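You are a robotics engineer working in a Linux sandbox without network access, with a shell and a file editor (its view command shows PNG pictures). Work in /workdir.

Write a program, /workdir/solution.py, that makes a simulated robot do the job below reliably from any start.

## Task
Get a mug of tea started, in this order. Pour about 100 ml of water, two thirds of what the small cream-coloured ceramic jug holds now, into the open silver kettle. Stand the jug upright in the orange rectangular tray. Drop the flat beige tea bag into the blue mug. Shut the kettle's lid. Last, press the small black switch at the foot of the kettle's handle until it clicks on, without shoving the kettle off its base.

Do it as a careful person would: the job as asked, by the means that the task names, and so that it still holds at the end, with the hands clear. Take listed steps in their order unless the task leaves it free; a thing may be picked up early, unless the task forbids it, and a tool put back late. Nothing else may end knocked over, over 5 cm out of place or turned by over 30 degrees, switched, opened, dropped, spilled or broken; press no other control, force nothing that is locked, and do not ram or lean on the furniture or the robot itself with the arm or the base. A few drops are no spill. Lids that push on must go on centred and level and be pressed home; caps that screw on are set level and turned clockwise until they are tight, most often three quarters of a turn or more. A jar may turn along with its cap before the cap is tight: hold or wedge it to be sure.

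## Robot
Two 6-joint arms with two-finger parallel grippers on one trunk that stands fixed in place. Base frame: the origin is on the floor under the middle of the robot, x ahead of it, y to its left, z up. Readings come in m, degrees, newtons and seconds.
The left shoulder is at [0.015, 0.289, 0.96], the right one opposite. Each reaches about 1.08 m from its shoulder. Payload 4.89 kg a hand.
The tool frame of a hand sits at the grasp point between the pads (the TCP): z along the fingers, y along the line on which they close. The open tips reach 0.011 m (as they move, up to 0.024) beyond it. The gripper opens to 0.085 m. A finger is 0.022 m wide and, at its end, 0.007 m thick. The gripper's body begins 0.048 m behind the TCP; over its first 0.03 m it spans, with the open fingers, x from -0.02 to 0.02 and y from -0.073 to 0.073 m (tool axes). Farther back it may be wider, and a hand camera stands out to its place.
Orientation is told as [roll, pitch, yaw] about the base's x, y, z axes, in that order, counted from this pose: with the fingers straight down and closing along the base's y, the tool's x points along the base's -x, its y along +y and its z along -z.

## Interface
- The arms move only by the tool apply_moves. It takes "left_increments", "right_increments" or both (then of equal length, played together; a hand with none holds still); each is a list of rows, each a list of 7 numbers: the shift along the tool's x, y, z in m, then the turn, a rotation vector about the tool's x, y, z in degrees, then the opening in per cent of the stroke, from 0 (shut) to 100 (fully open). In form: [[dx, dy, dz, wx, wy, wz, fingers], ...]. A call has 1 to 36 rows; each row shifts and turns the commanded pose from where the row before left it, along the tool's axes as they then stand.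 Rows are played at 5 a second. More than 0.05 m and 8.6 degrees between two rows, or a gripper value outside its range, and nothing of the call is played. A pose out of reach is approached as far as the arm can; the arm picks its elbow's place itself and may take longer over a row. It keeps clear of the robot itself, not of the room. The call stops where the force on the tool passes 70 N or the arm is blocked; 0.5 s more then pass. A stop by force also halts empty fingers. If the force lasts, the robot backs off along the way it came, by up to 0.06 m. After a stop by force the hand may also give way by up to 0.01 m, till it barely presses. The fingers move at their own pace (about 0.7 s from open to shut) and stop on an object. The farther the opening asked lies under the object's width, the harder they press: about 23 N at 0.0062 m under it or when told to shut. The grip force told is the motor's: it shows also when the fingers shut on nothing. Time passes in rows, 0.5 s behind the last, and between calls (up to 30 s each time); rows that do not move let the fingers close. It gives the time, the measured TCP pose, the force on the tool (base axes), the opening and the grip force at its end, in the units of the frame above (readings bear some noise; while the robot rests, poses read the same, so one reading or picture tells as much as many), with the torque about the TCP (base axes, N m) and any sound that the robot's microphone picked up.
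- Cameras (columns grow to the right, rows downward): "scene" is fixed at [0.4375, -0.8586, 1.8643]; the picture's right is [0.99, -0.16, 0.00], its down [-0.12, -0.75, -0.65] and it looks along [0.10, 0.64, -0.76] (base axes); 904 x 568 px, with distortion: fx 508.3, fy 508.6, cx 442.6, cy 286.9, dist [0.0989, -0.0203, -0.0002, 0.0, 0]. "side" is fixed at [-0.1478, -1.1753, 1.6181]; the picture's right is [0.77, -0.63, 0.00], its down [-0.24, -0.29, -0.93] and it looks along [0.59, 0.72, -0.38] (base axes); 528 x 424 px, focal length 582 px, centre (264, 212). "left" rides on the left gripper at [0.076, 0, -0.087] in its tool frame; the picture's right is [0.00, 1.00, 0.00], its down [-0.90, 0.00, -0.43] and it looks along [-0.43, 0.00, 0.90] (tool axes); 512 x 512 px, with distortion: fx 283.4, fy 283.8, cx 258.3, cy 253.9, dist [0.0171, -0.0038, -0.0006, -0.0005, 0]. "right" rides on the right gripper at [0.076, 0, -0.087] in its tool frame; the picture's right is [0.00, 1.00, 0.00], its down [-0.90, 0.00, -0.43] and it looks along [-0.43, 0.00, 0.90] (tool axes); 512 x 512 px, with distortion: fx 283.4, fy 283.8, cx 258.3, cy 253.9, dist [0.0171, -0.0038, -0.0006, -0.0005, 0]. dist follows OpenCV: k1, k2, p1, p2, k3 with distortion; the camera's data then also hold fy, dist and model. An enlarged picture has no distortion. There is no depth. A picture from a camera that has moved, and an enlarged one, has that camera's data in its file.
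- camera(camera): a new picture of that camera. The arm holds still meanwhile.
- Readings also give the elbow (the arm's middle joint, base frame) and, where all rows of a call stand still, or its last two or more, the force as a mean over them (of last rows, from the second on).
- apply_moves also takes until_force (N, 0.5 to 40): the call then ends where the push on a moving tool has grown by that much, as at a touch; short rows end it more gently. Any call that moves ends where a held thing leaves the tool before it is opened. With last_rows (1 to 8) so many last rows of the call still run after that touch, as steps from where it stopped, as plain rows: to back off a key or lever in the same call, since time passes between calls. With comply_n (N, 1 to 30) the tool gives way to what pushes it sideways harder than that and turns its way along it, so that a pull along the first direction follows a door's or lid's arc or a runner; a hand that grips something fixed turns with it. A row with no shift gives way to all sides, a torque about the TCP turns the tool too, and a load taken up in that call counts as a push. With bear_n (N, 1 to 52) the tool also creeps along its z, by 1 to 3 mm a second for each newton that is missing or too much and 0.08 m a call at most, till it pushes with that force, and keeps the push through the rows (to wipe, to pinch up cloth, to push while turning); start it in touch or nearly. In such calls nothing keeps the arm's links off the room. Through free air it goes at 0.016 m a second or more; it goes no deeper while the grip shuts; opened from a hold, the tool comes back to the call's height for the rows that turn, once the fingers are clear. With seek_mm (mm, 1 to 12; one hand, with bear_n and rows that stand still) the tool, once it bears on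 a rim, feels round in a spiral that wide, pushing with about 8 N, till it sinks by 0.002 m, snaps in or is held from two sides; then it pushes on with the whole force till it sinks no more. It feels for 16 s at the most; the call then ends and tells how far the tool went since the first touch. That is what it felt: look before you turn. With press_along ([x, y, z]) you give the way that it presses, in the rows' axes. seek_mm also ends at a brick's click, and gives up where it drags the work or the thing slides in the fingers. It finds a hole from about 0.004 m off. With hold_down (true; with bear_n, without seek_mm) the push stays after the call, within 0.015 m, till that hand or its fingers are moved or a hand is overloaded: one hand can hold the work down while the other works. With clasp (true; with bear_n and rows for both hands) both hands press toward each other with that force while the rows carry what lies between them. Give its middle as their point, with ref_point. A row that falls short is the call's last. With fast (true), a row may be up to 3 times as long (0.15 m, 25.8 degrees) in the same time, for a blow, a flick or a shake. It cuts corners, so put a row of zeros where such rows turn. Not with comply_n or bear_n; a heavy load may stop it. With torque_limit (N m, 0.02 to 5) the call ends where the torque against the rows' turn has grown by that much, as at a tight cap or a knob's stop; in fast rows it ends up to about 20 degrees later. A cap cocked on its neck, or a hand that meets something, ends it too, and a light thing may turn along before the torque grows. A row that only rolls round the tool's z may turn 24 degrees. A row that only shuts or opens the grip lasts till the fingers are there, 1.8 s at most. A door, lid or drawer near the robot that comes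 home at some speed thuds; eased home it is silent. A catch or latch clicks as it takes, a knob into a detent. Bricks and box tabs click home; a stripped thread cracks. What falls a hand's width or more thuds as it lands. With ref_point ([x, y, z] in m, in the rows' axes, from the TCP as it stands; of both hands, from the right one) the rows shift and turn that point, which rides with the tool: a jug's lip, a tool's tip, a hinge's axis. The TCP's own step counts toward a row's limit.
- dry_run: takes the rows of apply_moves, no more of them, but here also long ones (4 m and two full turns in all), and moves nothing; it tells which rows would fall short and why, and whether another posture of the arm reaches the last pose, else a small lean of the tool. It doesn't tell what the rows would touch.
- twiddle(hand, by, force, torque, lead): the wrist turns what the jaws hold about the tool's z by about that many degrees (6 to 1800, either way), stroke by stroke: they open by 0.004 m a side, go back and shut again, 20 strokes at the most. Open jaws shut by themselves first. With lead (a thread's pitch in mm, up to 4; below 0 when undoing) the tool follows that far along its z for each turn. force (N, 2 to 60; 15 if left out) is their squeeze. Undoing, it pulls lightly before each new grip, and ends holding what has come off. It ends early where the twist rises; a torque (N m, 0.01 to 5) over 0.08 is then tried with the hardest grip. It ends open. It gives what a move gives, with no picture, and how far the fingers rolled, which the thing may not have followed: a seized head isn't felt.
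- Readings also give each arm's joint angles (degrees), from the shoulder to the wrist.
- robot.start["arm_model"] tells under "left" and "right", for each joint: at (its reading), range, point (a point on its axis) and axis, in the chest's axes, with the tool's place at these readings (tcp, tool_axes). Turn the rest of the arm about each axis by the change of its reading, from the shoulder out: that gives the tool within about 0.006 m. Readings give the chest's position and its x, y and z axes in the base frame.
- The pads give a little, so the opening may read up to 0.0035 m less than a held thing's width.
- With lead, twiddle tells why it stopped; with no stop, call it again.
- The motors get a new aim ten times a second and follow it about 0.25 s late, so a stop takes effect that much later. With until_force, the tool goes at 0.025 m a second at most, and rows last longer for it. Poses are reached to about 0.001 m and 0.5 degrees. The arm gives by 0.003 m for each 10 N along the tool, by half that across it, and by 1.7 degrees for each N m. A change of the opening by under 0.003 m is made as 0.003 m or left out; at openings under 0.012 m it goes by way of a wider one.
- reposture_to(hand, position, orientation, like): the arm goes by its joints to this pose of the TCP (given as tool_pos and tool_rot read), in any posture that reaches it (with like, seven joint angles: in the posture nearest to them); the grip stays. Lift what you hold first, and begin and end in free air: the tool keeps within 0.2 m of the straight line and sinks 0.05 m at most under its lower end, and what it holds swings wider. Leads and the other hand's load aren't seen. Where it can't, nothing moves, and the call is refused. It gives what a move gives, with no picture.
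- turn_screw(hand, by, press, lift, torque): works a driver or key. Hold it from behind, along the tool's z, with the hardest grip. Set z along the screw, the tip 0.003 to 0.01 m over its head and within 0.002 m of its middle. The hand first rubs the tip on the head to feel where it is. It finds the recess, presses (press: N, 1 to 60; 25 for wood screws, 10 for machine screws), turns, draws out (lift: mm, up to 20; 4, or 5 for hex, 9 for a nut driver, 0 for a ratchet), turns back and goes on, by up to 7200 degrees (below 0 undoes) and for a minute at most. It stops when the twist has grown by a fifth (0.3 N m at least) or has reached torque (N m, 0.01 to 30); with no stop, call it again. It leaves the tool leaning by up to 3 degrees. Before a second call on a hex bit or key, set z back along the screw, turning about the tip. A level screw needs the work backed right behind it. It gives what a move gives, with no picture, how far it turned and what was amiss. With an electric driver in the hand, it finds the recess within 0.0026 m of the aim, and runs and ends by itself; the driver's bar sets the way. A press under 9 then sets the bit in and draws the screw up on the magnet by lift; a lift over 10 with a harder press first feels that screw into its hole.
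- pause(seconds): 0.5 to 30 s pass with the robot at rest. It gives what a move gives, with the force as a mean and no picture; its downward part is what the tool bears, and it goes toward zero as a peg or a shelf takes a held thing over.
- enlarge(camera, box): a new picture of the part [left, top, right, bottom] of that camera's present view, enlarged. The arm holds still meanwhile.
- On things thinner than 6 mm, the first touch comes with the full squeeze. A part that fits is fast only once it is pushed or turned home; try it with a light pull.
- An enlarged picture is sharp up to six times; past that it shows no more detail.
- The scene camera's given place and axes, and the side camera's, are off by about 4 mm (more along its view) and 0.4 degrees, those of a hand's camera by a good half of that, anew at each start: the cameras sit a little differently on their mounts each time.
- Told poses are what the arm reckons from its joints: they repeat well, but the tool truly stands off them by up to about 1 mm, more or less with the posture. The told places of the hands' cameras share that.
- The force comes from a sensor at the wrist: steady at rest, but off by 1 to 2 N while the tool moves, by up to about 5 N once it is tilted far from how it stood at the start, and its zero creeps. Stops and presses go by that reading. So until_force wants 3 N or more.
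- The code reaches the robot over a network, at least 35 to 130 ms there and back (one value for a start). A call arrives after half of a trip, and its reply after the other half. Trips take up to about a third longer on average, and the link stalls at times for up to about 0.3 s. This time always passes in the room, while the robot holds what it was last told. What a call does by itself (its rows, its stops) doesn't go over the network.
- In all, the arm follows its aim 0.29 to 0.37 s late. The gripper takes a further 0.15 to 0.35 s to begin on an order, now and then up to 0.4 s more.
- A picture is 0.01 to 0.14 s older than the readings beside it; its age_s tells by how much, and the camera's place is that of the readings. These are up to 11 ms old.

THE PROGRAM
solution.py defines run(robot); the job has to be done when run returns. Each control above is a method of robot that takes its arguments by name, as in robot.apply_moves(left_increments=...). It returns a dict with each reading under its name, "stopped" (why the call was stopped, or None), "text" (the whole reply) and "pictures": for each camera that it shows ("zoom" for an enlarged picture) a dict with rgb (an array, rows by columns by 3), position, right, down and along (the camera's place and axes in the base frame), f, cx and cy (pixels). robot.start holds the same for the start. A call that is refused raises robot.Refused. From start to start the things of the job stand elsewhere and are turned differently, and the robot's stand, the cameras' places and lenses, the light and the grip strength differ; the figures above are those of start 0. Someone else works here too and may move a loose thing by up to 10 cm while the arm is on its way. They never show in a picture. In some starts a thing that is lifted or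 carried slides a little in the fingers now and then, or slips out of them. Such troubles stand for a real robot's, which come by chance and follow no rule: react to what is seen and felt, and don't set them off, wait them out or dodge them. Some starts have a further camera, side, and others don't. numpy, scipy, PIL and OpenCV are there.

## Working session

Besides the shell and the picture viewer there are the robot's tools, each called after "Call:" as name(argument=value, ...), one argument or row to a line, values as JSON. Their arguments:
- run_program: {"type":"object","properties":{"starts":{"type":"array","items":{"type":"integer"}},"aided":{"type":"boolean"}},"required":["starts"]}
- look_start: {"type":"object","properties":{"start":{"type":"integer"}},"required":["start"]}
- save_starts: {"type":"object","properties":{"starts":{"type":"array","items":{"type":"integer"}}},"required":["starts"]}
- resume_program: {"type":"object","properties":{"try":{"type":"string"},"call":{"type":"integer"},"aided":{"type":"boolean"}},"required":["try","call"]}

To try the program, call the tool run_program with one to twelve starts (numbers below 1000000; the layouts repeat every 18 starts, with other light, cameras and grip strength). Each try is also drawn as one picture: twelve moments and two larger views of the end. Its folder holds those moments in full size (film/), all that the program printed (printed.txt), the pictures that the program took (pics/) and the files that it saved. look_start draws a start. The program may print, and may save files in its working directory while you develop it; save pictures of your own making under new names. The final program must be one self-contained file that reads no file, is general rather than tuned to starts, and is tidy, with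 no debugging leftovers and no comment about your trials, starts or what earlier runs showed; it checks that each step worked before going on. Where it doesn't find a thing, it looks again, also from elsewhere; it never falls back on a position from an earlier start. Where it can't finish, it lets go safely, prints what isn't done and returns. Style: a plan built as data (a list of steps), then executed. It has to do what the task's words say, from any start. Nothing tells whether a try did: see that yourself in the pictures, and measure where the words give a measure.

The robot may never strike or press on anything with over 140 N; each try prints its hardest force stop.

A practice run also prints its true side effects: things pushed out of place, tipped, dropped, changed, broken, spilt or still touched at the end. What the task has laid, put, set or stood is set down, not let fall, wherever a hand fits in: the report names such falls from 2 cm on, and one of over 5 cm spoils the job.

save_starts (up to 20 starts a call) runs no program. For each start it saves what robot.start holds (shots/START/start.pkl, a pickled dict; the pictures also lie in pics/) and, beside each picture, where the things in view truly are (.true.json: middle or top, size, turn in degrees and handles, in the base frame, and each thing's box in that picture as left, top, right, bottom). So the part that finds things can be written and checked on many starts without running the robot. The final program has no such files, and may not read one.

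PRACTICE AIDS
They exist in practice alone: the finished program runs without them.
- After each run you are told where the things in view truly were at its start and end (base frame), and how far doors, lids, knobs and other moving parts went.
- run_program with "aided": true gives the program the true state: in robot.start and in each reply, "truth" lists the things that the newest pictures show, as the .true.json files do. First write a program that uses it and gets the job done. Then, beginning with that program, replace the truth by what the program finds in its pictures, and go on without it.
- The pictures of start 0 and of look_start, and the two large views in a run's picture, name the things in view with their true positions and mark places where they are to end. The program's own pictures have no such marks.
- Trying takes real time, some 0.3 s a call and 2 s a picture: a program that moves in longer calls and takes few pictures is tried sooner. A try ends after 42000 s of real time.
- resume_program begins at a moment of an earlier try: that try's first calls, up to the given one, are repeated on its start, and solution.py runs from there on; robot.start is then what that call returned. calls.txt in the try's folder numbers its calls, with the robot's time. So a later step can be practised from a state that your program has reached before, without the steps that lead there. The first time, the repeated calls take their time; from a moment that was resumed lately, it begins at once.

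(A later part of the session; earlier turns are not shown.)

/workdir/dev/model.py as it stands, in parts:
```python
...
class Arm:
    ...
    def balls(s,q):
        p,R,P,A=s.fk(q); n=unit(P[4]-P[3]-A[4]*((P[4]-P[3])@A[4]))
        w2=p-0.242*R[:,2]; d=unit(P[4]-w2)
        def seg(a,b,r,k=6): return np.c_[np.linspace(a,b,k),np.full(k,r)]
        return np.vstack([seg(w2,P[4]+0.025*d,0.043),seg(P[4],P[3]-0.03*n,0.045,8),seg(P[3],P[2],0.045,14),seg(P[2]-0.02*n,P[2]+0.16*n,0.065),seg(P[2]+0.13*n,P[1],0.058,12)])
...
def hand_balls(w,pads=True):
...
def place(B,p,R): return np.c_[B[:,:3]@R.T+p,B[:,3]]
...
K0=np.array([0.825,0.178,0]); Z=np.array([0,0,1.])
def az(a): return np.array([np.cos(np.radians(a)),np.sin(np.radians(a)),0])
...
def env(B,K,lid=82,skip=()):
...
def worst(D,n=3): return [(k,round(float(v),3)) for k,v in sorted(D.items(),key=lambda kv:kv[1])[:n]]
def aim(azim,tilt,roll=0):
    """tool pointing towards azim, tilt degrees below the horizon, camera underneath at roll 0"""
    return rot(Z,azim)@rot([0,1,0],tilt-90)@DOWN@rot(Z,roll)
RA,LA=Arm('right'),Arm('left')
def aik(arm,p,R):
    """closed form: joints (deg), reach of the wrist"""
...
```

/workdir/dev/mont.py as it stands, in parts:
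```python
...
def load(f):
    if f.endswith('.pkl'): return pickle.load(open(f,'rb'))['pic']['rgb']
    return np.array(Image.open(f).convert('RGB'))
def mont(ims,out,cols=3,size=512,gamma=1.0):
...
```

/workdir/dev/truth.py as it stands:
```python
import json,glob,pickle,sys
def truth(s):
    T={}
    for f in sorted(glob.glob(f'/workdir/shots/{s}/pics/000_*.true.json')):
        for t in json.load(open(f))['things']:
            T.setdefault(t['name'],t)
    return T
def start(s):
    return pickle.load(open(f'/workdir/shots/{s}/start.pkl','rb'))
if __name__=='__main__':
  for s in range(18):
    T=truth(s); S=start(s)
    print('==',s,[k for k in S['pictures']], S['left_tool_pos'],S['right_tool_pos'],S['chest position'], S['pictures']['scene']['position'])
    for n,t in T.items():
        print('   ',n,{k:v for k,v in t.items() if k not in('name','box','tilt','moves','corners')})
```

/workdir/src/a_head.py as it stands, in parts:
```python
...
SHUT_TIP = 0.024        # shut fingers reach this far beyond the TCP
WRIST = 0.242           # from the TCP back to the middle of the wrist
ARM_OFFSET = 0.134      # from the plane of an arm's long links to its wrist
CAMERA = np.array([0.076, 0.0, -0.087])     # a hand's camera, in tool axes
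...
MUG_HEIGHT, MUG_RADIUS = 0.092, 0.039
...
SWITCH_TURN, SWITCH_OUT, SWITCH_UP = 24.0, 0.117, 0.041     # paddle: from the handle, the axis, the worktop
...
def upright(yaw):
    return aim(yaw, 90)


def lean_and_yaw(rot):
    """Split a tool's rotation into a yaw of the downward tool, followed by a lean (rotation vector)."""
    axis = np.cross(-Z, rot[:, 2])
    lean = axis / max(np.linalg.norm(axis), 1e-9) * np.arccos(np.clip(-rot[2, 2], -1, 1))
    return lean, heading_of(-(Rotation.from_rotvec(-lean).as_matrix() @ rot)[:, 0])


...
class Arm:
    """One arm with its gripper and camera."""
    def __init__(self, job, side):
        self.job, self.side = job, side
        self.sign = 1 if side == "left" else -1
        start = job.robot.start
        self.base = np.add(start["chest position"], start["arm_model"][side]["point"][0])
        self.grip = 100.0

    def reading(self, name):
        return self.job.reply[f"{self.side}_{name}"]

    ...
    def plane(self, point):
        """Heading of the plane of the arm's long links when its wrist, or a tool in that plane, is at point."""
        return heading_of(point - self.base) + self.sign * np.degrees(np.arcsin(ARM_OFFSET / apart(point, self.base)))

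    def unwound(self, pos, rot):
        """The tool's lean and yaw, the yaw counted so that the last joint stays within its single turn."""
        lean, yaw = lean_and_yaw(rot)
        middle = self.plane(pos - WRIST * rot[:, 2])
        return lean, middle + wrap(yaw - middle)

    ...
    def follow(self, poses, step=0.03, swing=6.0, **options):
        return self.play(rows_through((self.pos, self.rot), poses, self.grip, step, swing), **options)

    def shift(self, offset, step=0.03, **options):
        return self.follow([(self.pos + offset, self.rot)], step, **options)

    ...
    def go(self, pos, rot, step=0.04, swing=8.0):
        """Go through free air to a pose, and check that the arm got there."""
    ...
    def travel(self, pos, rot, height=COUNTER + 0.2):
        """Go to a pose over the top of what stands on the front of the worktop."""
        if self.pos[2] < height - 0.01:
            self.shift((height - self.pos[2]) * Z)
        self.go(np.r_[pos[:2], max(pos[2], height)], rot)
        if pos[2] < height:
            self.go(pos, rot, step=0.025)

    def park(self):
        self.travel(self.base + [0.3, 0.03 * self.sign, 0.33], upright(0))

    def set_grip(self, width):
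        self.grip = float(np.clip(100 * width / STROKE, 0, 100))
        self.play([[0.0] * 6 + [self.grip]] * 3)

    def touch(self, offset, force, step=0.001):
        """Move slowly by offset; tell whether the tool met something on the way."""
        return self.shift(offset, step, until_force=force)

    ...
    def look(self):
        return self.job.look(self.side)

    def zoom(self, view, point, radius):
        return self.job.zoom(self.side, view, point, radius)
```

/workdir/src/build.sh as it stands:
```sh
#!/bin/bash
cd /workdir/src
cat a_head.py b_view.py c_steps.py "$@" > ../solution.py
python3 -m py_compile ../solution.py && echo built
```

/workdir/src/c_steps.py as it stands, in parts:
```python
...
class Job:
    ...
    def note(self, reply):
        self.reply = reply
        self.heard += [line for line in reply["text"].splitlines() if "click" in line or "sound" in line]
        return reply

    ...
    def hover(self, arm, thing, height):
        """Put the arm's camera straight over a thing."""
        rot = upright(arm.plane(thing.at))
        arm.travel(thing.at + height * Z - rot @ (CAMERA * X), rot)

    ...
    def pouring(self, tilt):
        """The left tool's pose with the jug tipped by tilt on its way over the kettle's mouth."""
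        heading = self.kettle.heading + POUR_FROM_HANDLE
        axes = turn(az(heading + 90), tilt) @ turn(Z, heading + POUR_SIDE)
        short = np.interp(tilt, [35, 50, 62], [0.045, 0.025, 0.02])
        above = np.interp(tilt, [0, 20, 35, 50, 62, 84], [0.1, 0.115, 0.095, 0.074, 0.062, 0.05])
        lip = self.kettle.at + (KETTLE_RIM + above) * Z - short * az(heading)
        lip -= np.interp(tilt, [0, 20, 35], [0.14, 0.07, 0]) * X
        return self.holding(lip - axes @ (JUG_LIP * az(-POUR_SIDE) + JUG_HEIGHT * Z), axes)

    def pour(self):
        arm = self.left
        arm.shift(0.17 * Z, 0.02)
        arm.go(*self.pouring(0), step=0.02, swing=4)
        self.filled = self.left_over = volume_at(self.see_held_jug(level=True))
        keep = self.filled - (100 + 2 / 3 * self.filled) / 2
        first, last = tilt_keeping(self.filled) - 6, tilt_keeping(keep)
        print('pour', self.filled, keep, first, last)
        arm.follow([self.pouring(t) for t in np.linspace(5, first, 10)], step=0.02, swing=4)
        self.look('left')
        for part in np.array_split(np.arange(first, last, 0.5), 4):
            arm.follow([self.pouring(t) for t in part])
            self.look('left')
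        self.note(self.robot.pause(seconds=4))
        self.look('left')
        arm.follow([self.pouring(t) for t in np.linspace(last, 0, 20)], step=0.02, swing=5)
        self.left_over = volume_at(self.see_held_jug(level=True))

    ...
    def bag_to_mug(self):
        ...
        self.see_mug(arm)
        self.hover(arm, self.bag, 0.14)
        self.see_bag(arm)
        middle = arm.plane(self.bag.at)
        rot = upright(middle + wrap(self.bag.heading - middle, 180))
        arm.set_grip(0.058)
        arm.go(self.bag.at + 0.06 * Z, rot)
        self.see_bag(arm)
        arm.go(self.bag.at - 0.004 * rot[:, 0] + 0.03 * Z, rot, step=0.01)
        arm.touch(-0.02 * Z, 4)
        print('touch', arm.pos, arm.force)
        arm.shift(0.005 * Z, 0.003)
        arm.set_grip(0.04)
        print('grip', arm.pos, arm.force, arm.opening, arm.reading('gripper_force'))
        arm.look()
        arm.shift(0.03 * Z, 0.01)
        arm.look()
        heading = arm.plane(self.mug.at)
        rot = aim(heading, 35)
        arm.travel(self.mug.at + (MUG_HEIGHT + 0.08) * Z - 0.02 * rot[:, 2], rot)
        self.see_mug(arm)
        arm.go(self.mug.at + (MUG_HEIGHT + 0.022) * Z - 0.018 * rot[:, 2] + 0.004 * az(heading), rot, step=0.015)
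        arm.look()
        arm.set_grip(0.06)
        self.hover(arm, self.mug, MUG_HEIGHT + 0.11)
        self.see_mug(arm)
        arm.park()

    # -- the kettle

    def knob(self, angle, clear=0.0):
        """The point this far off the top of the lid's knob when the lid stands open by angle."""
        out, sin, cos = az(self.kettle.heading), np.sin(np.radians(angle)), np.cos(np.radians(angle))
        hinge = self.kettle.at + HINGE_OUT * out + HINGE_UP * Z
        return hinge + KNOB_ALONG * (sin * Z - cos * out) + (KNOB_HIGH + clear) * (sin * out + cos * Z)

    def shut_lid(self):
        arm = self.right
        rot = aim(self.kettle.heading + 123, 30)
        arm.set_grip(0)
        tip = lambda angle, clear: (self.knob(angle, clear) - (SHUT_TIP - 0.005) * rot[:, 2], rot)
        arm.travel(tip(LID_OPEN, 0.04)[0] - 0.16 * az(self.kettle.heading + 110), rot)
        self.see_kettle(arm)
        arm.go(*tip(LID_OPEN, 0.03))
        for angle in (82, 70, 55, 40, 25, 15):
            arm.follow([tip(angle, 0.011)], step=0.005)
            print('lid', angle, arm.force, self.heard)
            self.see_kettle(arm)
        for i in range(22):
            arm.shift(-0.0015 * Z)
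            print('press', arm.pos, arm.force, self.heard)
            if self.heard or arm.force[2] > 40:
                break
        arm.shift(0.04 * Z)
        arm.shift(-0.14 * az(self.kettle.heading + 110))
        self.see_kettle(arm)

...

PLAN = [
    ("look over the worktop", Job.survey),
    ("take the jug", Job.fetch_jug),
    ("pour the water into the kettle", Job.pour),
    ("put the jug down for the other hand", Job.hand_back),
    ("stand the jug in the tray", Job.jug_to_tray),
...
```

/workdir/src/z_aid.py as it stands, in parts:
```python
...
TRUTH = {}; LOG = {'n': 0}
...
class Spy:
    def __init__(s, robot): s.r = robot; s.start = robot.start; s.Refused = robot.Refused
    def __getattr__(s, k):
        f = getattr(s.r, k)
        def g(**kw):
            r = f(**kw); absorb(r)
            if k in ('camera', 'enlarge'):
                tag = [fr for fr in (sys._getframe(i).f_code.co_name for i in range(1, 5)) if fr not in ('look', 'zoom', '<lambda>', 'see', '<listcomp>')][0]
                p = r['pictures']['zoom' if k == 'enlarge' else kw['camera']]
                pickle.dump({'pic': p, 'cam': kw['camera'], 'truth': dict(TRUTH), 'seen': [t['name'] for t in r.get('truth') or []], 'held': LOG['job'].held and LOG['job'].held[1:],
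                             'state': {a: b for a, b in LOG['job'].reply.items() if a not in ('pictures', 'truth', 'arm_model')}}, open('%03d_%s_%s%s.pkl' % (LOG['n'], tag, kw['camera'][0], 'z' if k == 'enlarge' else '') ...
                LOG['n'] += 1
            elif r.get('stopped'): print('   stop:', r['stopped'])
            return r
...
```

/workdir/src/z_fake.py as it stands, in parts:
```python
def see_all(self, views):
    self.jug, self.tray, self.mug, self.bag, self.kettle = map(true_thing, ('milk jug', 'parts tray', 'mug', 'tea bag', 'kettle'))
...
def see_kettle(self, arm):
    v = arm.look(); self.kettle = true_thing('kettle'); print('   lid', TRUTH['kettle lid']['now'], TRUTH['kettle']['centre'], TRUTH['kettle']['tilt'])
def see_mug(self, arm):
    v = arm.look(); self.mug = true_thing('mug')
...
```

```bash
cd /workdir/dev; cat > t18.py <<'E'
from model import *
from scipy.optimize import minimize
S=az(-54); SW=az(36)
HB=hand_balls(0.0); HB=HB[(np.arange(len(HB))%2==0)|(HB[:,2]>0)]
def pose(a,tilt,roll,r=0.116,l=0.0):
    R=aim(a,tilt,roll)
    cs=np.array([[sx*0.011,sy*0.0075,0.024] for sx in(-1,1) for sy in(-1,1)])@R.T
    w=np.exp(-(cs[:,2]-cs[:,2].min())/0.001); c=w@cs/w.sum()
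    return K0+r*S+l*SW+0.955*Z-np.r_[c[:2],cs[:,2].min()],R
def ev(x,K,full=False):
    p,R=pose(*x); D=env(place(HB,p,R),K0)
    q,L=aik(RA,p+np.r_[K,0]-K0,R)
    for k,v in env(RA.balls(q),K).items(): D[k]=min(D[k],v)
    sc=min(D.values())-max(L-0.811,0)*2-max(abs(q[5])-165,0)*0.001
    return (worst(D,4),round(L,3),q.round()) if full else -sc
if __name__=='__main__':
  for K in [(0.825,0.178),(0.825,0.278),(0.875,0.178),(0.875,0.228),(0.925,0.078),(0.925,0.128)]:
    print(K)
    for x0 in [(83,33,190),(78,32,125),(76,32,95),(74,33,150),(65,35,135),(55,25,150),(45,15,180)]:
        r=minimize(ev,x0,args=(K,),method='Nelder-Mead',options=dict(maxfev=150,initial_simplex=np.vstack([x0,x0+np.diag([3,3,10])])))
        print('   ',r.x.round(1),round(-r.fun,4),*ev(r.x,K,True))
E
time python3 t18.py
```

```text
(0.825, 0.178)
    [ 84.3  31.6 175.8] 0.0148 [('handle', 0.015), ('bottle', 0.015), ('cup2', 0.016), ('cup1', 0.018)] 0.767 [ 10.  63.  40. 127.  35. 115.]
    [ 79.7  33.4 133.1] 0.0131 [('handle', 0.013), ('bottle', 0.013), ('cup1', 0.013), ('kettle', 0.022)] 0.754 [ 11.  60.  45. 135.  39.  79.]
    [78.5 33.  89.9] 0.0104 [('handle', 0.01), ('bottle', 0.01), ('cup1', 0.01), ('cup2', 0.017)] 0.75 [ 11.  60.  47. 138.  39.  37.]
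    [ 84.7  30.1 159.5] 0.013 [('bottle', 0.013), ('handle', 0.013), ('cup2', 0.013), ('cup1', 0.017)] 0.768 [ 10.  63.  40. 128.  33.  98.]
    [ 79.8  33.3 133.2] 0.013 [('cup1', 0.013), ('bottle', 0.013), ('handle', 0.013), ('kettle', 0.022)] 0.754 [ 11.  60.  45. 135.  39.  79.]
    [ 79.7  33.4 133. ] 0.013 [('handle', 0.013), ('cup1', 0.013), ('bottle', 0.013), ('kettle', 0.022)] 0.753 [ 11.  60.  46. 135.  39.  79.]
    [ 41.9  26.3 163. ] -0.004 [('handle', -0.004), ('cup1', -0.004), ('table', 0.011), ('kettle', 0.027)] 0.688 [ 17.  56.  65. 183.  68. 152.]
(0.825, 0.278)
    [ 83.8  32.5 173.1] 0.0143 [('handle', 0.014), ('cup2', 0.014), ('bottle', 0.015), ('cup1', 0.019)] 0.811 [ 17.  77.  14. 122.  39. 121.]
    [ 79.7  33.4 133. ] 0.0131 [('cup1', 0.013), ('bottle', 0.013), ('handle', 0.013), ('kettle', 0.022)] 0.798 [ 18.  71.  25. 131.  42.  87.]
    [78.  32.7 89.4] 0.0105 [('handle', 0.01), ('bottle', 0.01), ('cup1', 0.01), ('cup2', 0.016)] 0.794 [ 18.  71.  27. 136.  43.  46.]
    [ 83.3  31.  147.2] 0.0098 [('handle', 0.01), ('bottle', 0.01), ('cup2', 0.011), ('cup1', 0.018)] 0.806 [ 17.  75.  19. 127.  38.  98.]
    [ 79.7  33.4 133. ] 0.0131 [('bottle', 0.013), ('handle', 0.013), ('cup1', 0.013), ('kettle', 0.022)] 0.798 [ 18.  71.  25. 131.  42.  87.]
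    [ 79.7  33.4 133. ] 0.0131 [('cup1', 0.013), ('bottle', 0.013), ('handle', 0.013), ('kettle', 0.022)] 0.798 [ 18.  71.  25. 131.  42.  87.]
    [ 49.3  31.4 148. ] -0.0058 [('handle', -0.006), ('cup1', -0.006), ('kettle', 0.025), ('table', 0.037)] 0.752 [ 23.  63.  46. 165.  68. 134.]
(0.875, 0.178)
    [ 85.2  30.7 198. ] 0.0143 [('cup2', 0.014), ('handle', 0.014), ('bottle', 0.019), ('cup1', 0.019)] 0.811 [ 10.  76.  14. 113.  34. 135.]
    [ 79.7  33.3 133.1] 0.0132 [('bottle', 0.013), ('handle', 0.013), ('cup1', 0.013), ('kettle', 0.022)] 0.8 [ 11.  71.  23. 123.  39.  78.]
    [78.7 32.7 90.2] 0.0104 [('handle', 0.01), ('bottle', 0.01), ('cup1', 0.01), ('cup2', 0.016)] 0.797 [ 10.  71.  25. 126.  38.  36.]
    [ 83.7  30.  155.4] 0.0125 [('handle', 0.013), ('cup2', 0.013), ('bottle', 0.013), ('cup1', 0.015)] 0.811 [ 10.  77.  14. 116.  34.  95.]
    [ 79.7  33.3 133.1] 0.0131 [('handle', 0.013), ('cup1', 0.013), ('bottle', 0.013), ('kettle', 0.022)] 0.8 [ 11.  71.  23. 123.  39.  78.]
    [ 76.9  44.9 114.2] 0.0017 [('handle', 0.002), ('kettle', 0.018), ('bottle', 0.023), ('table', 0.037)] 0.811 [ 13.  73.  14. 111.  50.  59.]
    [ 42.3  26.4 162.2] -0.004 [('handle', -0.004), ('cup1', -0.004), ('table', 0.012), ('kettle', 0.027)] 0.734 [ 16.  62.  52. 175.  67. 150.]
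(0.875, 0.228)
    [ 76.6  32.3 196.7] 0.0064 [('handle', 0.006), ('cup1', 0.006), ('cup2', 0.021), ('kettle', 0.022)] 0.811 [ 14.  77.  14. 127.  41. 151.]
    [ 75.4  34.4 127.6] 0.0084 [('cup1', 0.008), ('handle', 0.008), ('bottle', 0.021), ('kettle', 0.021)] 0.811 [ 14.  76.  14. 126.  44.  82.]
    [78.9 29.7 92.8] 0.0074 [('cup1', 0.007), ('handle', 0.007), ('cup2', 0.007), ('bottle', 0.014)] 0.811 [ 13.  78.  14. 128.  38.  45.]
    [ 79.5  28.6 115.2] 0.0073 [('cup1', 0.007), ('handle', 0.007), ('cup2', 0.007), ('bottle', 0.013)] 0.811 [ 13.  78.  14. 128.  36.  67.]
    [ 75.6  34.2 127. ] 0.0084 [('cup1', 0.008), ('handle', 0.008), ('bottle', 0.02), ('kettle', 0.021)] 0.811 [ 14.  76.  14. 126.  43.  81.]
    [ 75.4  34.4 127.5] 0.0084 [('cup1', 0.008), ('handle', 0.008), ('bottle', 0.021), ('kettle', 0.021)] 0.811 [ 14.  76.  14. 126.  44.  82.]
    [ 50.2  31.4 147.7] -0.0052 [('handle', -0.005), ('cup1', -0.005), ('kettle', 0.025), ('table', 0.037)] 0.77 [ 18.  66.  39. 160.  63. 130.]
(0.925, 0.078)
    [ 79.1  29.9 199.6] 0.0107 [('handle', 0.011), ('cup1', 0.011), ('cup2', 0.013), ('kettle', 0.023)] 0.811 [  3.  76.  14. 113.  33. 136.]
    [ 78.1  31.9 134.3] 0.0132 [('handle', 0.013), ('cup1', 0.013), ('bottle', 0.017), ('cup2', 0.019)] 0.811 [  4.  76.  14. 113.  35.  72.]
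    [78.2 31.3 90. ] 0.0105 [('handle', 0.01), ('cup1', 0.01), ('bottle', 0.011), ('cup2', 0.012)] 0.811 [  3.  76.  14. 113.  34.  28.]
    [ 79.4  28.5 133.1] 0.008 [('cup1', 0.008), ('cup2', 0.008), ('bottle', 0.013), ('handle', 0.014)] 0.811 [  3.  76.  14. 114.  31.  70.]
    [ 78.3  31.8 132.9] 0.0132 [('cup1', 0.013), ('handle', 0.013), ('bottle', 0.016), ('cup2', 0.019)] 0.811 [  4.  76.  14. 113.  35.  70.]
    [ 52.9  31.  146.8] -0.0034 [('cup1', -0.003), ('handle', -0.003), ('kettle', 0.025), ('table', 0.037)] 0.758 [  7.  64.  44. 157.  52. 118.]
    [ 75.1  37.5 132.7] 0.0067 [('handle', 0.007), ('kettle', 0.021), ('bottle', 0.022), ('cup1', 0.025)] 0.811 [  5.  74.  14. 112.  42.  73.]
(0.925, 0.128)
    [ 72.3  32.6 197.6] 0.0034 [('handle', 0.003), ('cup1', 0.003), ('kettle', 0.022), ('cup2', 0.025)] 0.811 [  7.  77.  14. 124.  40. 149.]
    [ 70.9  34.1 136. ] 0.0061 [('cup1', 0.006), ('handle', 0.006), ('kettle', 0.022), ('cup2', 0.03)] 0.811 [  8.  76.  14. 124.  42.  88.]
    [ 71.9  33.8 127.6] 0.0062 [('handle', 0.006), ('cup1', 0.006), ('kettle', 0.021), ('bottle', 0.028)] 0.811 [  8.  76.  14. 123.  42.  79.]
    [ 69.8  33.5 174.5] 0.0023 [('handle', 0.002), ('cup1', 0.002), ('cup2', 0.027), ('kettle', 0.027)] 0.811 [  8.  77.  14. 126.  43. 128.]
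    [ 71.4  33.9 131.8] 0.006 [('handle', 0.006), ('cup1', 0.006), ('kettle', 0.021), ('bottle', 0.029)] 0.811 [  8.  76.  14. 124.  42.  83.]
    [ 51.9  31.1 147.2] -0.0041 [('handle', -0.004), ('cup1', -0.004), ('kettle', 0.025), ('table', 0.037)] 0.774 [ 10.  67.  37. 156.  55. 122.]
    [ 52.   31.3 147. ] -0.0041 [('handle', -0.004), ('cup1', -0.004), ('kettle', 0.025), ('table', 0.037)] 0.775 [ 10.  67.  37. 155.  55. 122.]
real	0m16.190s
user	0m16.320s
sys	0m0.048s
```

```bash
cd /workdir/dev; cat > t19.py <<'E'
from t18 import *
for K,a in(((0.875,0.228),75.5),((0.825,0.178),79.5)):
    p,R=pose(a,33.5,132); out=[]
    for da in(-30,-20,-10,0,10):
        for el in(35,45,55,65,75,85):
            d=-az(a+da)*np.cos(np.radians(el))+Z*np.sin(np.radians(el)); w=[];Ls=[]
            for s in np.arange(0,0.2,0.015):
                pp=p+0.014*Z+s*d; D=env(place(HB,pp,R),K0); q,L=aik(RA,pp+np.r_[K,0]-K0,R)
                for k,v in env(RA.balls(q),K).items(): D[k]=min(D[k],v)
                w.append(worst(D,1)[0]); Ls.append(L)
            out.append((round(np.mean([min(x[1],0.025) for x in w]),4),da,el,round(max(Ls),3),[x[0][:2]+str(int(x[1]*1000)) for x in w]))
    for o in sorted(out,reverse=True)[:8]: print(*o)
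    print()
E
python3 t19.py
```

```text
0.0184 10 35 0.813 ['ha7', 'ha11', 'ha13', 'ha15', 'ha18', 'bo18', 'bo16', 'bo16', 'bo19', 'bo24', 'bo31', 'bo38', 'bo45', 'bo48']
0.0184 0 35 0.813 ['ha7', 'ha9', 'ha9', 'ha9', 'ha10', 'ha15', 'ha23', 'bo31', 'bo35', 'bo41', 'bo49', 'bo57', 'bo65', 'cu72']
0.0181 10 55 0.813 ['ha7', 'ha10', 'ha11', 'ha10', 'ha12', 'ha15', 'ha17', 'bo23', 'bo24', 'bo27', 'bo30', 'bo35', 'bo41', 'bo46']
0.0181 10 45 0.813 ['ha7', 'ha11', 'ha12', 'ha12', 'ha16', 'ha18', 'bo18', 'bo16', 'bo20', 'bo24', 'bo29', 'bo34', 'bo40', 'bo43']
0.0169 10 65 0.819 ['ha7', 'ha10', 'ha10', 'ha10', 'ha10', 'ha10', 'ha13', 'ha18', 'bo24', 'bo28', 'bo35', 'bo38', 'bo39', 'bo44']
0.0169 0 45 0.813 ['ha7', 'ha9', 'ha8', 'ha7', 'ha8', 'ha10', 'ha15', 'ha22', 'ha32', 'bo39', 'bo46', 'bo53', 'bo59', 'bo67']
0.0159 10 75 0.836 ['ha7', 'ha9', 'ha10', 'ha10', 'ha10', 'ha9', 'ha11', 'ha13', 'ha18', 'bo25', 'bo30', 'bo35', 'bo39', 'bo44']
0.0157 -10 35 0.813 ['ha7', 'ha6', 'ha5', 'ha3', 'ha2', 'ha7', 'ha15', 'ha25', 'ha35', 'ha47', 'ha61', 'cu62', 'cu67', 'cu73']

0.0193 0 35 0.755 ['ha10', 'ha11', 'ha12', 'ha12', 'ha13', 'ha19', 'bo21', 'bo22', 'bo25', 'bo30', 'bo38', 'bo46', 'bo54', 'bo63']
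0.0182 0 45 0.755 ['ha10', 'ha11', 'ha10', 'ha10', 'ha11', 'ha13', 'ha19', 'bo21', 'bo25', 'bo30', 'bo36', 'bo43', 'bo49', 'bo57']
0.0174 -10 35 0.755 ['ha10', 'ha9', 'ha8', 'ha6', 'ha5', 'ha11', 'ha19', 'ha28', 'ha38', 'bo47', 'bo55', 'bo65', 'cu70', 'cu76']
0.017 0 55 0.755 ['ha10', 'ha11', 'ha10', 'ha8', 'ha9', 'ha10', 'ha12', 'ha18', 'ha27', 'bo31', 'bo36', 'bo41', 'bo47', 'bo53']
0.0159 0 85 0.8 ['ha10', 'ha9', 'ha9', 'ha10', 'ha12', 'ha13', 'ha12', 'ha12', 'ha15', 'bo21', 'bo25', 'bo29', 'bo33', 'bo36']
0.0159 0 65 0.764 ['ha10', 'ha11', 'ha10', 'ha8', 'ha8', 'ha8', 'ha10', 'ha14', 'ha19', 'bo26', 'bo34', 'bo41', 'bo44', 'bo49']
0.0158 10 85 0.803 ['ha10', 'ha10', 'ha10', 'ha10', 'bo12', 'bo12', 'bo12', 'bo13', 'bo15', 'bo19', 'bo23', 'bo26', 'bo30', 'bo33']
0.0156 10 55 0.764 ['ha10', 'bo12', 'bo10', 'bo9', 'bo9', 'bo10', 'bo13', 'bo16', 'bo16', 'bo18', 'bo21', 'bo25', 'bo30', 'bo36']
```

```bash
cd /workdir/src; python3 - <<'E'
s=open('c_steps.py').read()
s=s.replace('''self.heard += [line for line in reply["text"].splitlines() if "click" in line or "sound" in line]''','''self.heard += [line for line in reply["text"].splitlines() if line.startswith("heard")]''')
s=s.replace("arm.set_grip(0.04)\n","arm.set_grip(0.034)\n").replace("arm.shift(0.005 * Z, 0.003)","arm.shift(0.0052 * Z, 0.003)")
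a=s.index("        for angle in (82, 70"); b=s.index("PLAN = [")
s=s[:a]+'''        arm.follow([tip(angle, 0.011) for angle in (82, 72, 62, 52, 42)], step=0.004)
        print(self.heard)
        self.see_kettle(arm)
        arm.go(self.knob(2, 0.015) - lowest_corner(rot), rot, step=0.015)
        self.press(arm, 0.03, 45)
        arm.shift(0.04 * Z)
        arm.shift(-0.14 * az(self.kettle.heading + 110))
        self.see_kettle(arm)

    def press(self, arm, depth, limit):
        self.heard = []
        zero = arm.force
        print('touch', arm.touch(-depth * Z, 3), arm.pos, arm.force - zero, self.heard)
        for i in range(22):
            if self.heard or (arm.force - zero)[2] > limit:
                break
            arm.shift(-0.001 * Z)
            print('press', arm.pos, arm.force - zero, self.heard, self.reply.get('heard'))

    def press_switch(self):
        arm, kettle = self.right, self.kettle
        paddle = kettle.at + SWITCH_OUT * az(kettle.heading + SWITCH_TURN) + SWITCH_UP * Z
        for heading in kettle.heading + np.arange(157.5, 145, -1.0):
            rot = aim(heading, 33.5, 132)
            if arm.stretch(paddle - 0.006 * Z - lowest_corner(rot), rot) < 0.811:
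                break
        above = paddle + 0.008 * Z - lowest_corner(rot)
        back = 0.085 * (Z - az(kettle.heading + 160))
        print(heading, above)
        arm.go(above + back + 0.06 * Z - 0.18 * X, rot)
        arm.go(above + back + 0.03 * Z - 0.04 * X, rot)
        arm.go(above + back, rot)
        arm.zoom(arm.look(), paddle, 0.09)
        arm.go(above + 0.4 * back, rot, step=0.012)
        arm.zoom(arm.look(), paddle, 0.05)
        arm.go(above, rot, step=0.008)
        arm.zoom(arm.look(), paddle, 0.05)
        print(arm.reading('joint angles'))
        self.press(arm, 0.02, 30)
        print(TRUTH['kettle switch'], TRUTH['kettle'])
        arm.go(above, rot, step=0.008)
        arm.zoom(arm.look(), paddle, 0.05)
        arm.go(above + back, rot, step=0.012)
        arm.go(above + back + 0.03 * Z - 0.04 * X, rot)
        arm.go(above + back + 0.06 * Z - 0.18 * X, rot)
        arm.park()


'''+s[b:]
s=s.replace("short = np.interp(tilt, [35, 50, 62], [0.045, 0.025, 0.02])","short = np.interp(tilt, [35, 50, 62], [0.04, 0.017, 0.012])").replace("[0.1, 0.115, 0.095, 0.074, 0.062, 0.05]","[0.1, 0.115, 0.095, 0.076, 0.064, 0.05]")
s=s.replace('''        self.look('left')
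        for part in np.array_split(np.arange(first, last, 0.5), 4):
            arm.follow([self.pouring(t) for t in part])
            self.look('left')
''','''        arm.follow([self.pouring(t) for t in np.linspace(first, last, 34)])
''')
open('c_steps.py','w').write(s)
s=open('a_head.py').read()
s=s.replace('''def lean_and_yaw(''','''def lowest_corner(rot):
    """From the TCP to the lowest corner or edge of the shut fingertips."""
    corners = np.array([(x, y, SHUT_TIP) for x in (-0.011, 0.011) for y in (-0.0075, 0.0075)]) @ rot.T
    return corners[corners[:, 2] < corners[:, 2].min() + 0.001].mean(0)


def lean_and_yaw(''')
s=s.replace('''    def unwound(''','''    def last_joints(self, pos, rot):
        """The middle of the wrist, the joint at the end of the forearm, and that joint's axis."""
        wrist = pos - WRIST * rot[:, 2]
        across = az(self.plane(wrist) + 90)
        link = np.cross(rot[:, 2], across)
        return wrist, wrist - WRIST_LINK * link / np.linalg.norm(link), self.sign * across

    def stretch(self, pos, rot):
        """How far the upper arm and forearm have to span for this pose."""
        _, joint, across = self.last_joints(pos, rot)
        return np.linalg.norm(joint + ARM_OFFSET * across - self.base)

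    def unwound(''')
s=s.replace("ARM_OFFSET = 0.134 ","WRIST_LINK = 0.1        # from there to the joint at the end of the forearm\nARM_OFFSET = 0.134 ")
open('a_head.py','w').write(s)
s=open('z_aid.py').read()
s=s.replace("for i in range(1, 5)) if fr not in ('look',","for i in range(1, 6)) if fr not in ('g', '<genexpr>', 'look',").replace("tag = [fr for fr in (sys._getframe(i).f_code.co_name for i in range(1, 6)) if","fs = []\n                for i in range(1, 6): fs.append(sys._getframe(i).f_code.co_name)\n                tag = [fr for fr in fs if")
s=s.replace("def __init__(s, robot): s.r = robot; s.start = robot.start; s.Refused = robot.Refused","def __init__(s, robot):\n        s.r = robot; s.start = dict(robot.start); s.Refused = robot.Refused\n        s.start.setdefault('arm_model', {'left': {'point': [[0.06, 0.42, 0]]}, 'right': {'point': [[0.06, -0.42, 0]]}})")
open('z_aid.py','w').write(s)
E
grep -n "tag\|fs" z_aid.py; cat > z_res.py <<'E'
def prime(job):
    for c in ('scene', 'left', 'right'): job.look(c)
    job.see_all([])
PLAN[:] = [('prime', prime)] + PLAN[5:]
E
./build.sh z_aid.py z_fake.py z_res.py; python3 - <<'E'
import sys; sys.path[:0]=['/workdir','/workdir/dev']
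import solution as S, model as M, numpy as np
from truth import start
class R: start=start(0)
class J: robot=R
for side,A in(('left',M.LA),('right',M.RA)):
    a=S.Arm(J,side); p=np.array([0.85,0.1,1.0]); r=S.aim(40,33,132); print(a.stretch(p,r),M.aik(A,p,r)[1])
E
```

```text
31:                fs = []
32:                for i in range(1, 6): fs.append(sys._getframe(i).f_code.co_name)
33:                tag = [fr for fr in fs if fr not in ('g', '<genexpr>', 'look', 'zoom', '<lambda>', 'see', '<listcomp>')][0]
36:                             'state': {a: b for a, b in LOG['job'].reply.items() if a not in ('pictures', 'truth', 'arm_model')}}, open('%03d_%s_%s%s.pkl' % (LOG['n'], tag, kw['camera'][0], 'z' if k == 'enlarge' else ''), 'wb'))
built
0.6924418101810963 0.6924358145824207
0.6818442183761344 0.6817441534609681
```

Call:
resume_program(
  try="006_start12",
  call=106,
  aided=true,
)

```text
start 12: the program ran to its end; ended at 275 s after 72 calls; force stops 0; side effects: none; picture: runs/007_start12/film.png
truly, at the start (base frame, m): milk jug middle [0.603, -0.11, 0.971], turned -90.0 degrees; kettle middle [0.831, 0.149, 1.031], turned -78.0 degrees; parts tray middle [0.59, -0.33, 0.94], turned 0.0 degrees; tea bag middle [0.55, 0.03, 0.924]; mug middle [0.58, 0.351, 0.966], turned -90.0 degrees; kettle lid middle [0.836, 0.13, 1.177], turned to 82.0 degrees (shut 0.0, open 82.0); kettle switch middle [0.89, 0.088, 0.958], turned to -0.0 degrees (shut 0.0, open 14.0)
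truly, at the end (base frame, m): milk jug middle [0.597, -0.34, 0.975], turned -149.0 degrees; kettle middle [0.831, 0.149, 1.031], turned -78.0 degrees; parts tray middle [0.59, -0.33, 0.94], turned 0.0 degrees; tea bag middle [0.549, 0.03, 0.927]; mug middle [0.58, 0.351, 0.966], turned -90.0 degrees; kettle lid middle [0.826, 0.175, 1.125], turned to -0.0 degrees (shut 0.0, open 82.0); kettle switch middle [0.89, 0.089, 0.949], turned to 14.0 degrees (shut 0.0, open 14.0)
truly, parts that move: kettle lid turns from 0 (shut) to 82 (open) degrees: 82 at the start, -0 to 82 on the way, -0 at the end; kettle switch turns from 0 (shut) to 14 (open) degrees: -0 at the start, -0 to 14 on the way, 14 at the end; utensil drawer slides from 0 (shut) to 420 (open) mm: 0 at the start, 0 to 0 on the way, 0 at the end; cutlery drawer slides from 0 (shut) to 420 (open) mm: 0 at the start, 0 to 0 on the way, 0 at the end
== prime 171.8
== drop the tea bag into the mug 171.8
   stop: stopped in row 14 (left hand): the force on the tool changed by as much as was asked; the commanded pose now lies on the row's line, as far along as the tool got
touch [0.5533 0.0299 0.9394] [-0.3 -0.5  0.4]
grip [0.5534 0.0296 0.9449] [-0.2  0.3 -0.3] 0.034 0.1
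== shut the kettle's lid 212.5
   lid 81.9 [0.831, 0.149, 1.031] 0
[]
   lid 3.1 [0.831, 0.149, 1.031] 0
   stop: stopped in row 20 (right hand): the force on the tool changed by as much as was asked; the commanded pose now lies on the row's line, as far along as the tool got
touch True [0.8119 0.1784 1.1767] [0.8 0.4 1.5] []
press [0.8118 0.1785 1.1766] [0.8 0.8 2.4] [] None
press [0.8118 0.1785 1.1763] [1.4 0.9 3.8] [] None
press [0.8116 0.1786 1.176 ] [1.7 1.3 5.4] [] None
press [0.8115 0.1786 1.1758] [2.3 1.8 6.8] [] None
press [0.8115 0.1787 1.1755] [2.8 1.8 8.3] [] None
press [0.8115 0.1787 1.1755] [2.9 1.7 8.4] [] None
press [0.8117 0.1788 1.1752] [ 3.4  2.2 10. ] [] None
press [0.8112 0.1788 1.1731] [2.2 1.8 8.2] ['heard: click'] click
   lid -0.0 [0.831, 0.149, 1.031] 0
== press the kettle's switch 242.6
79.5 [0.8882 0.0711 0.993 ]
[11.2, 59.4, 0.0, 45.1, 133.7, 39.5, 77.6]
   stop: stopped in row 16 (right hand): the force on the tool changed by as much as was asked; the commanded pose now lies on the row's line, as far along as the tool got
touch True [0.8878 0.071  0.9822] [-0.4  0.9  2.2] []
press [0.8878 0.071  0.982 ] [0.1 1.2 2.7] [] None
press [0.8879 0.071  0.9802] [0.  0.8 1.9] [] None
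press [0.8879 0.0707 0.9795] [-0.3  1.   1.8] [] None
press [0.8877 0.0708 0.9779] [0.  0.8 1. ] [] None
press [0.8879 0.0708 0.977 ] [-0.3  1.   0.4] ['heard: click'] click
{'name': 'kettle switch', 'centre': [0.89, 0.089, 0.949], 'handles': [[0.893, 0.084, 0.951]], 'moves': 'turns', 'axis': [0.81, 0.59, 0.0], 'pivot': [0.868, 0.119, 0.958], 'now': 14.0, 'shut_open': [0.0, 14.0]} {'name': 'kettle', 'centre': [0.831, 0.149, 1.031], 'size': [0.219, 0.16, 0.19], 'yaw': -78.0, 'tilt': 0, 'foot_top_z': [0.936, 1.126], 'handles': [[0.85, 0.058, 1.04]]}
```

```bash
cd /workdir; R=runs/007_start12; ls $R | tr '\n' ' '; python3 - <<'E'
import sys,pickle,glob,cv2,numpy as np
sys.path.insert(0,'dev'); from mont import *
R='runs/007_start12/'
fs=sorted(glob.glob(R+'*.pkl'))
ims=[load(f)[170:400,145:375] for f in fs[5:8]]
for f in fs[4:11]: print(pickle.load(open(f,'rb'))['truth']['tea bag'])
ims+=[load(f) for f in fs if 'switch' in f][1::2][:3]
mont(ims,'view/a.png',3,600,0.7)
E
```

```text
000_prime_s.pkl 001_prime_l.pkl 002_prime_r.pkl 003_see_mug_l.pkl 004_see_bag_l.pkl 005_see_bag_l.pkl 006_bag_to_mug_l.pkl 007_bag_to_mug_l.pkl 008_see_mug_l.pkl 009_bag_to_mug_l.pkl 010_see_mug_l.pkl 011_see_kettle_r.pkl 012_see_kettle_r.pkl 013_see_kettle_r.pkl 014_press_switch_r.pkl 015_press_switch_rz.pkl 016_press_switch_r.pkl 017_press_switch_rz.pkl 018_press_switch_r.pkl 019_press_switch_rz.pkl 020_press_switch_r.pkl 021_press_switch_rz.pkl calls.txt film film.png pics printed.txt solution.py {'name': 'tea bag', 'centre': [0.55, 0.03, 0.924], 'corners': [[0.582, 0.047, 0.924], [0.526, 0.057, 0.924], [0.518, 0.013, 0.924], [0.574, 0.003, 0.925]], 'top_z': 0.927}
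{'name': 'tea bag', 'centre': [0.55, 0.03, 0.924], 'corners': [[0.582, 0.047, 0.924], [0.526, 0.057, 0.924], [0.518, 0.013, 0.924], [0.574, 0.003, 0.925]], 'top_z': 0.927}
{'name': 'tea bag', 'centre': [0.55, 0.032, 0.927], 'corners': [[0.581, 0.042, 0.921], [0.53, 0.058, 0.923], [0.521, 0.015, 0.921], [0.575, 0.01, 0.921]], 'top_z': 0.936}
{'name': 'tea bag', 'centre': [0.549, 0.03, 0.927], 'corners': [[0.58, 0.043, 0.924], [0.527, 0.057, 0.925], [0.518, 0.013, 0.922], [0.574, 0.008, 0.921]], 'top_z': 0.936}
{'name': 'tea bag', 'centre': [0.549, 0.03, 0.927], 'corners': [[0.58, 0.043, 0.924], [0.527, 0.057, 0.925], [0.518, 0.013, 0.922], [0.574, 0.008, 0.921]], 'top_z': 0.936}
{'name': 'tea bag', 'centre': [0.549, 0.03, 0.927], 'corners': [[0.58, 0.043, 0.924], [0.527, 0.057, 0.925], [0.518, 0.013, 0.922], [0.574, 0.008, 0.921]], 'top_z': 0.936}
{'name': 'tea bag', 'centre': [0.549, 0.03, 0.927], 'corners': [[0.58, 0.043, 0.924], [0.527, 0.057, 0.925], [0.518, 0.013, 0.922], [0.574, 0.008, 0.921]], 'top_z': 0.936}
```

View /workdir/view/a.png

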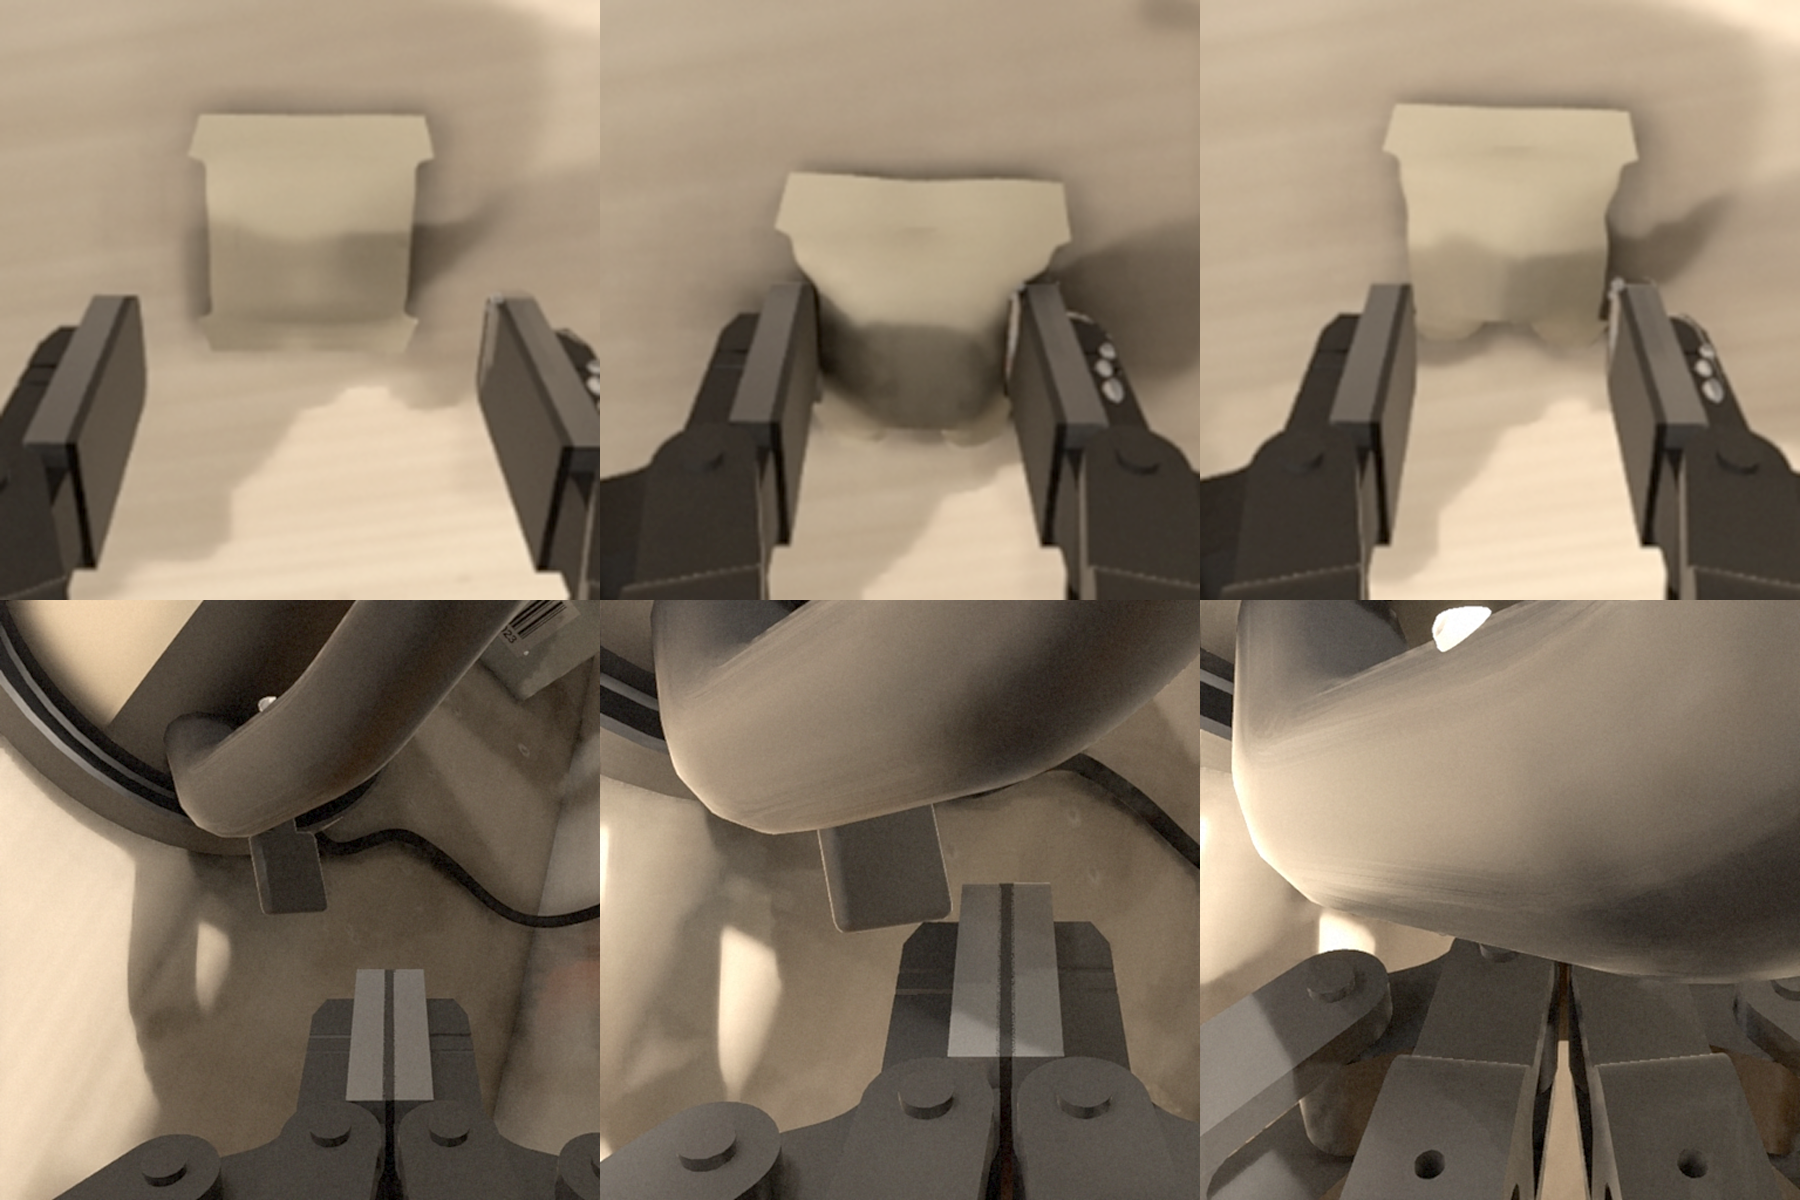

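```bash
cd /workdir/src; python3 - <<'E'
s=open('c_steps.py').read()
a=s.index("        arm.go(self.bag.at - 0.004"); b=s.index("    # -- the kettle")
s=s[:a]+'''        arm.go(self.bag.at + 0.028 * Z, rot, step=0.01)
        arm.touch(-0.02 * Z, 4)
        print('touch', arm.pos, arm.force)
        for rise, width in ((0.003, 0.042), (0.002, 0.02), (0.0, 0.012), (0, 0)):
            arm.shift(rise * Z, 0.003)
            arm.set_grip(width)
            print('grip', arm.pos, arm.force, arm.opening, arm.reading('gripper_force'))
            arm.look()
        arm.shift(0.04 * Z, 0.01)
        arm.look()
        rot = upright(arm.plane(self.mug.at))
        arm.travel(self.mug.at + (MUG_HEIGHT + 0.075) * Z, rot)
        print('grip', arm.pos, arm.force, arm.opening, arm.reading('gripper_force'))
        self.see_mug(arm)
        arm.go(self.mug.at + (MUG_HEIGHT + 0.004) * Z, rot, step=0.012)
        arm.look()
        arm.set_grip(0.035)
        arm.look()
        self.hover(arm, self.mug, MUG_HEIGHT + 0.08)
        self.see_mug(arm)
        arm.park()

'''+s[b:]
open('c_steps.py','w').write(s)
E
cat > z_res.py <<'E'
def prime(job):
    for c in ('scene', 'left', 'right'): job.look(c)
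    job.see_all([])
PLAN[:] = [('prime', prime)] + PLAN[5:6]
E
./build.sh z_aid.py z_fake.py z_res.py
```

```text
built
```

Call:
resume_program(
  try="006_start12",
  call=106,
  aided=true,
)

```text
start 12: the program ran to its end; ended at 219 s after 41 calls; force stops 0; side effects: none; picture: runs/008_start12/film.png
truly, at the start (base frame, m): milk jug middle [0.603, -0.11, 0.971], turned -90.0 degrees; kettle middle [0.831, 0.149, 1.031], turned -78.0 degrees; parts tray middle [0.59, -0.33, 0.94], turned 0.0 degrees; tea bag middle [0.55, 0.03, 0.924]; mug middle [0.58, 0.351, 0.966], turned -90.0 degrees; kettle lid middle [0.836, 0.13, 1.177], turned to 82.0 degrees (shut 0.0, open 82.0); kettle switch middle [0.89, 0.088, 0.958], turned to -0.0 degrees (shut 0.0, open 14.0)
truly, at the end (base frame, m): milk jug middle [0.597, -0.34, 0.975], turned -149.0 degrees; kettle middle [0.831, 0.149, 1.031], turned -78.0 degrees; parts tray middle [0.59, -0.33, 0.94], turned 0.0 degrees; tea bag middle [0.573, 0.366, 0.936]; mug middle [0.58, 0.351, 0.966], turned -90.0 degrees; kettle lid middle [0.836, 0.131, 1.177], turned to 81.9 degrees (shut 0.0, open 82.0); kettle switch middle [0.89, 0.088, 0.958], turned to -0.0 degrees (shut 0.0, open 14.0)
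truly, parts that move: kettle lid turns from 0 (shut) to 82 (open) degrees: 82 at the start, 81.9 to 82 on the way, 81.9 at the end; kettle switch turns from 0 (shut) to 14 (open) degrees: -0 at the start, -0 to -0 on the way, -0 at the end; cutlery drawer slides from 0 (shut) to 420 (open) mm: 0 at the start, 0 to 0 on the way, 0 at the end; utensil drawer slides from 0 (shut) to 420 (open) mm: 0 at the start, 0 to 0 on the way, 0 at the end
== prime 171.8
== drop the tea bag into the mug 171.8
   stop: stopped in row 13 (left hand): the force on the tool changed by as much as was asked; the commanded pose now lies on the row's line, as far along as the tool got
touch [0.5503 0.0301 0.9395] [-0.6  0.5 -0.3]
grip [0.5499 0.0301 0.9424] [0.3 0.1 0.3] 0.0424 0.8
grip [0.55   0.0301 0.9454] [0.3 0.  1.4] 0.0188 1.2
grip [0.55   0.0302 0.9455] [0.  0.1 2.4] 0.0152 12.8
grip [0.5504 0.0296 0.9465] [-0.4 -1.2  5.2] 0.0112 39.9
   moved tea bag [0.549, 0.031, 1.1] None -> [0.579, 0.371, 1.101] None t 203.6
grip [0.5801 0.3702 1.0873] [-0.5 -0.4 -0.3] 0.0087 30.0
```

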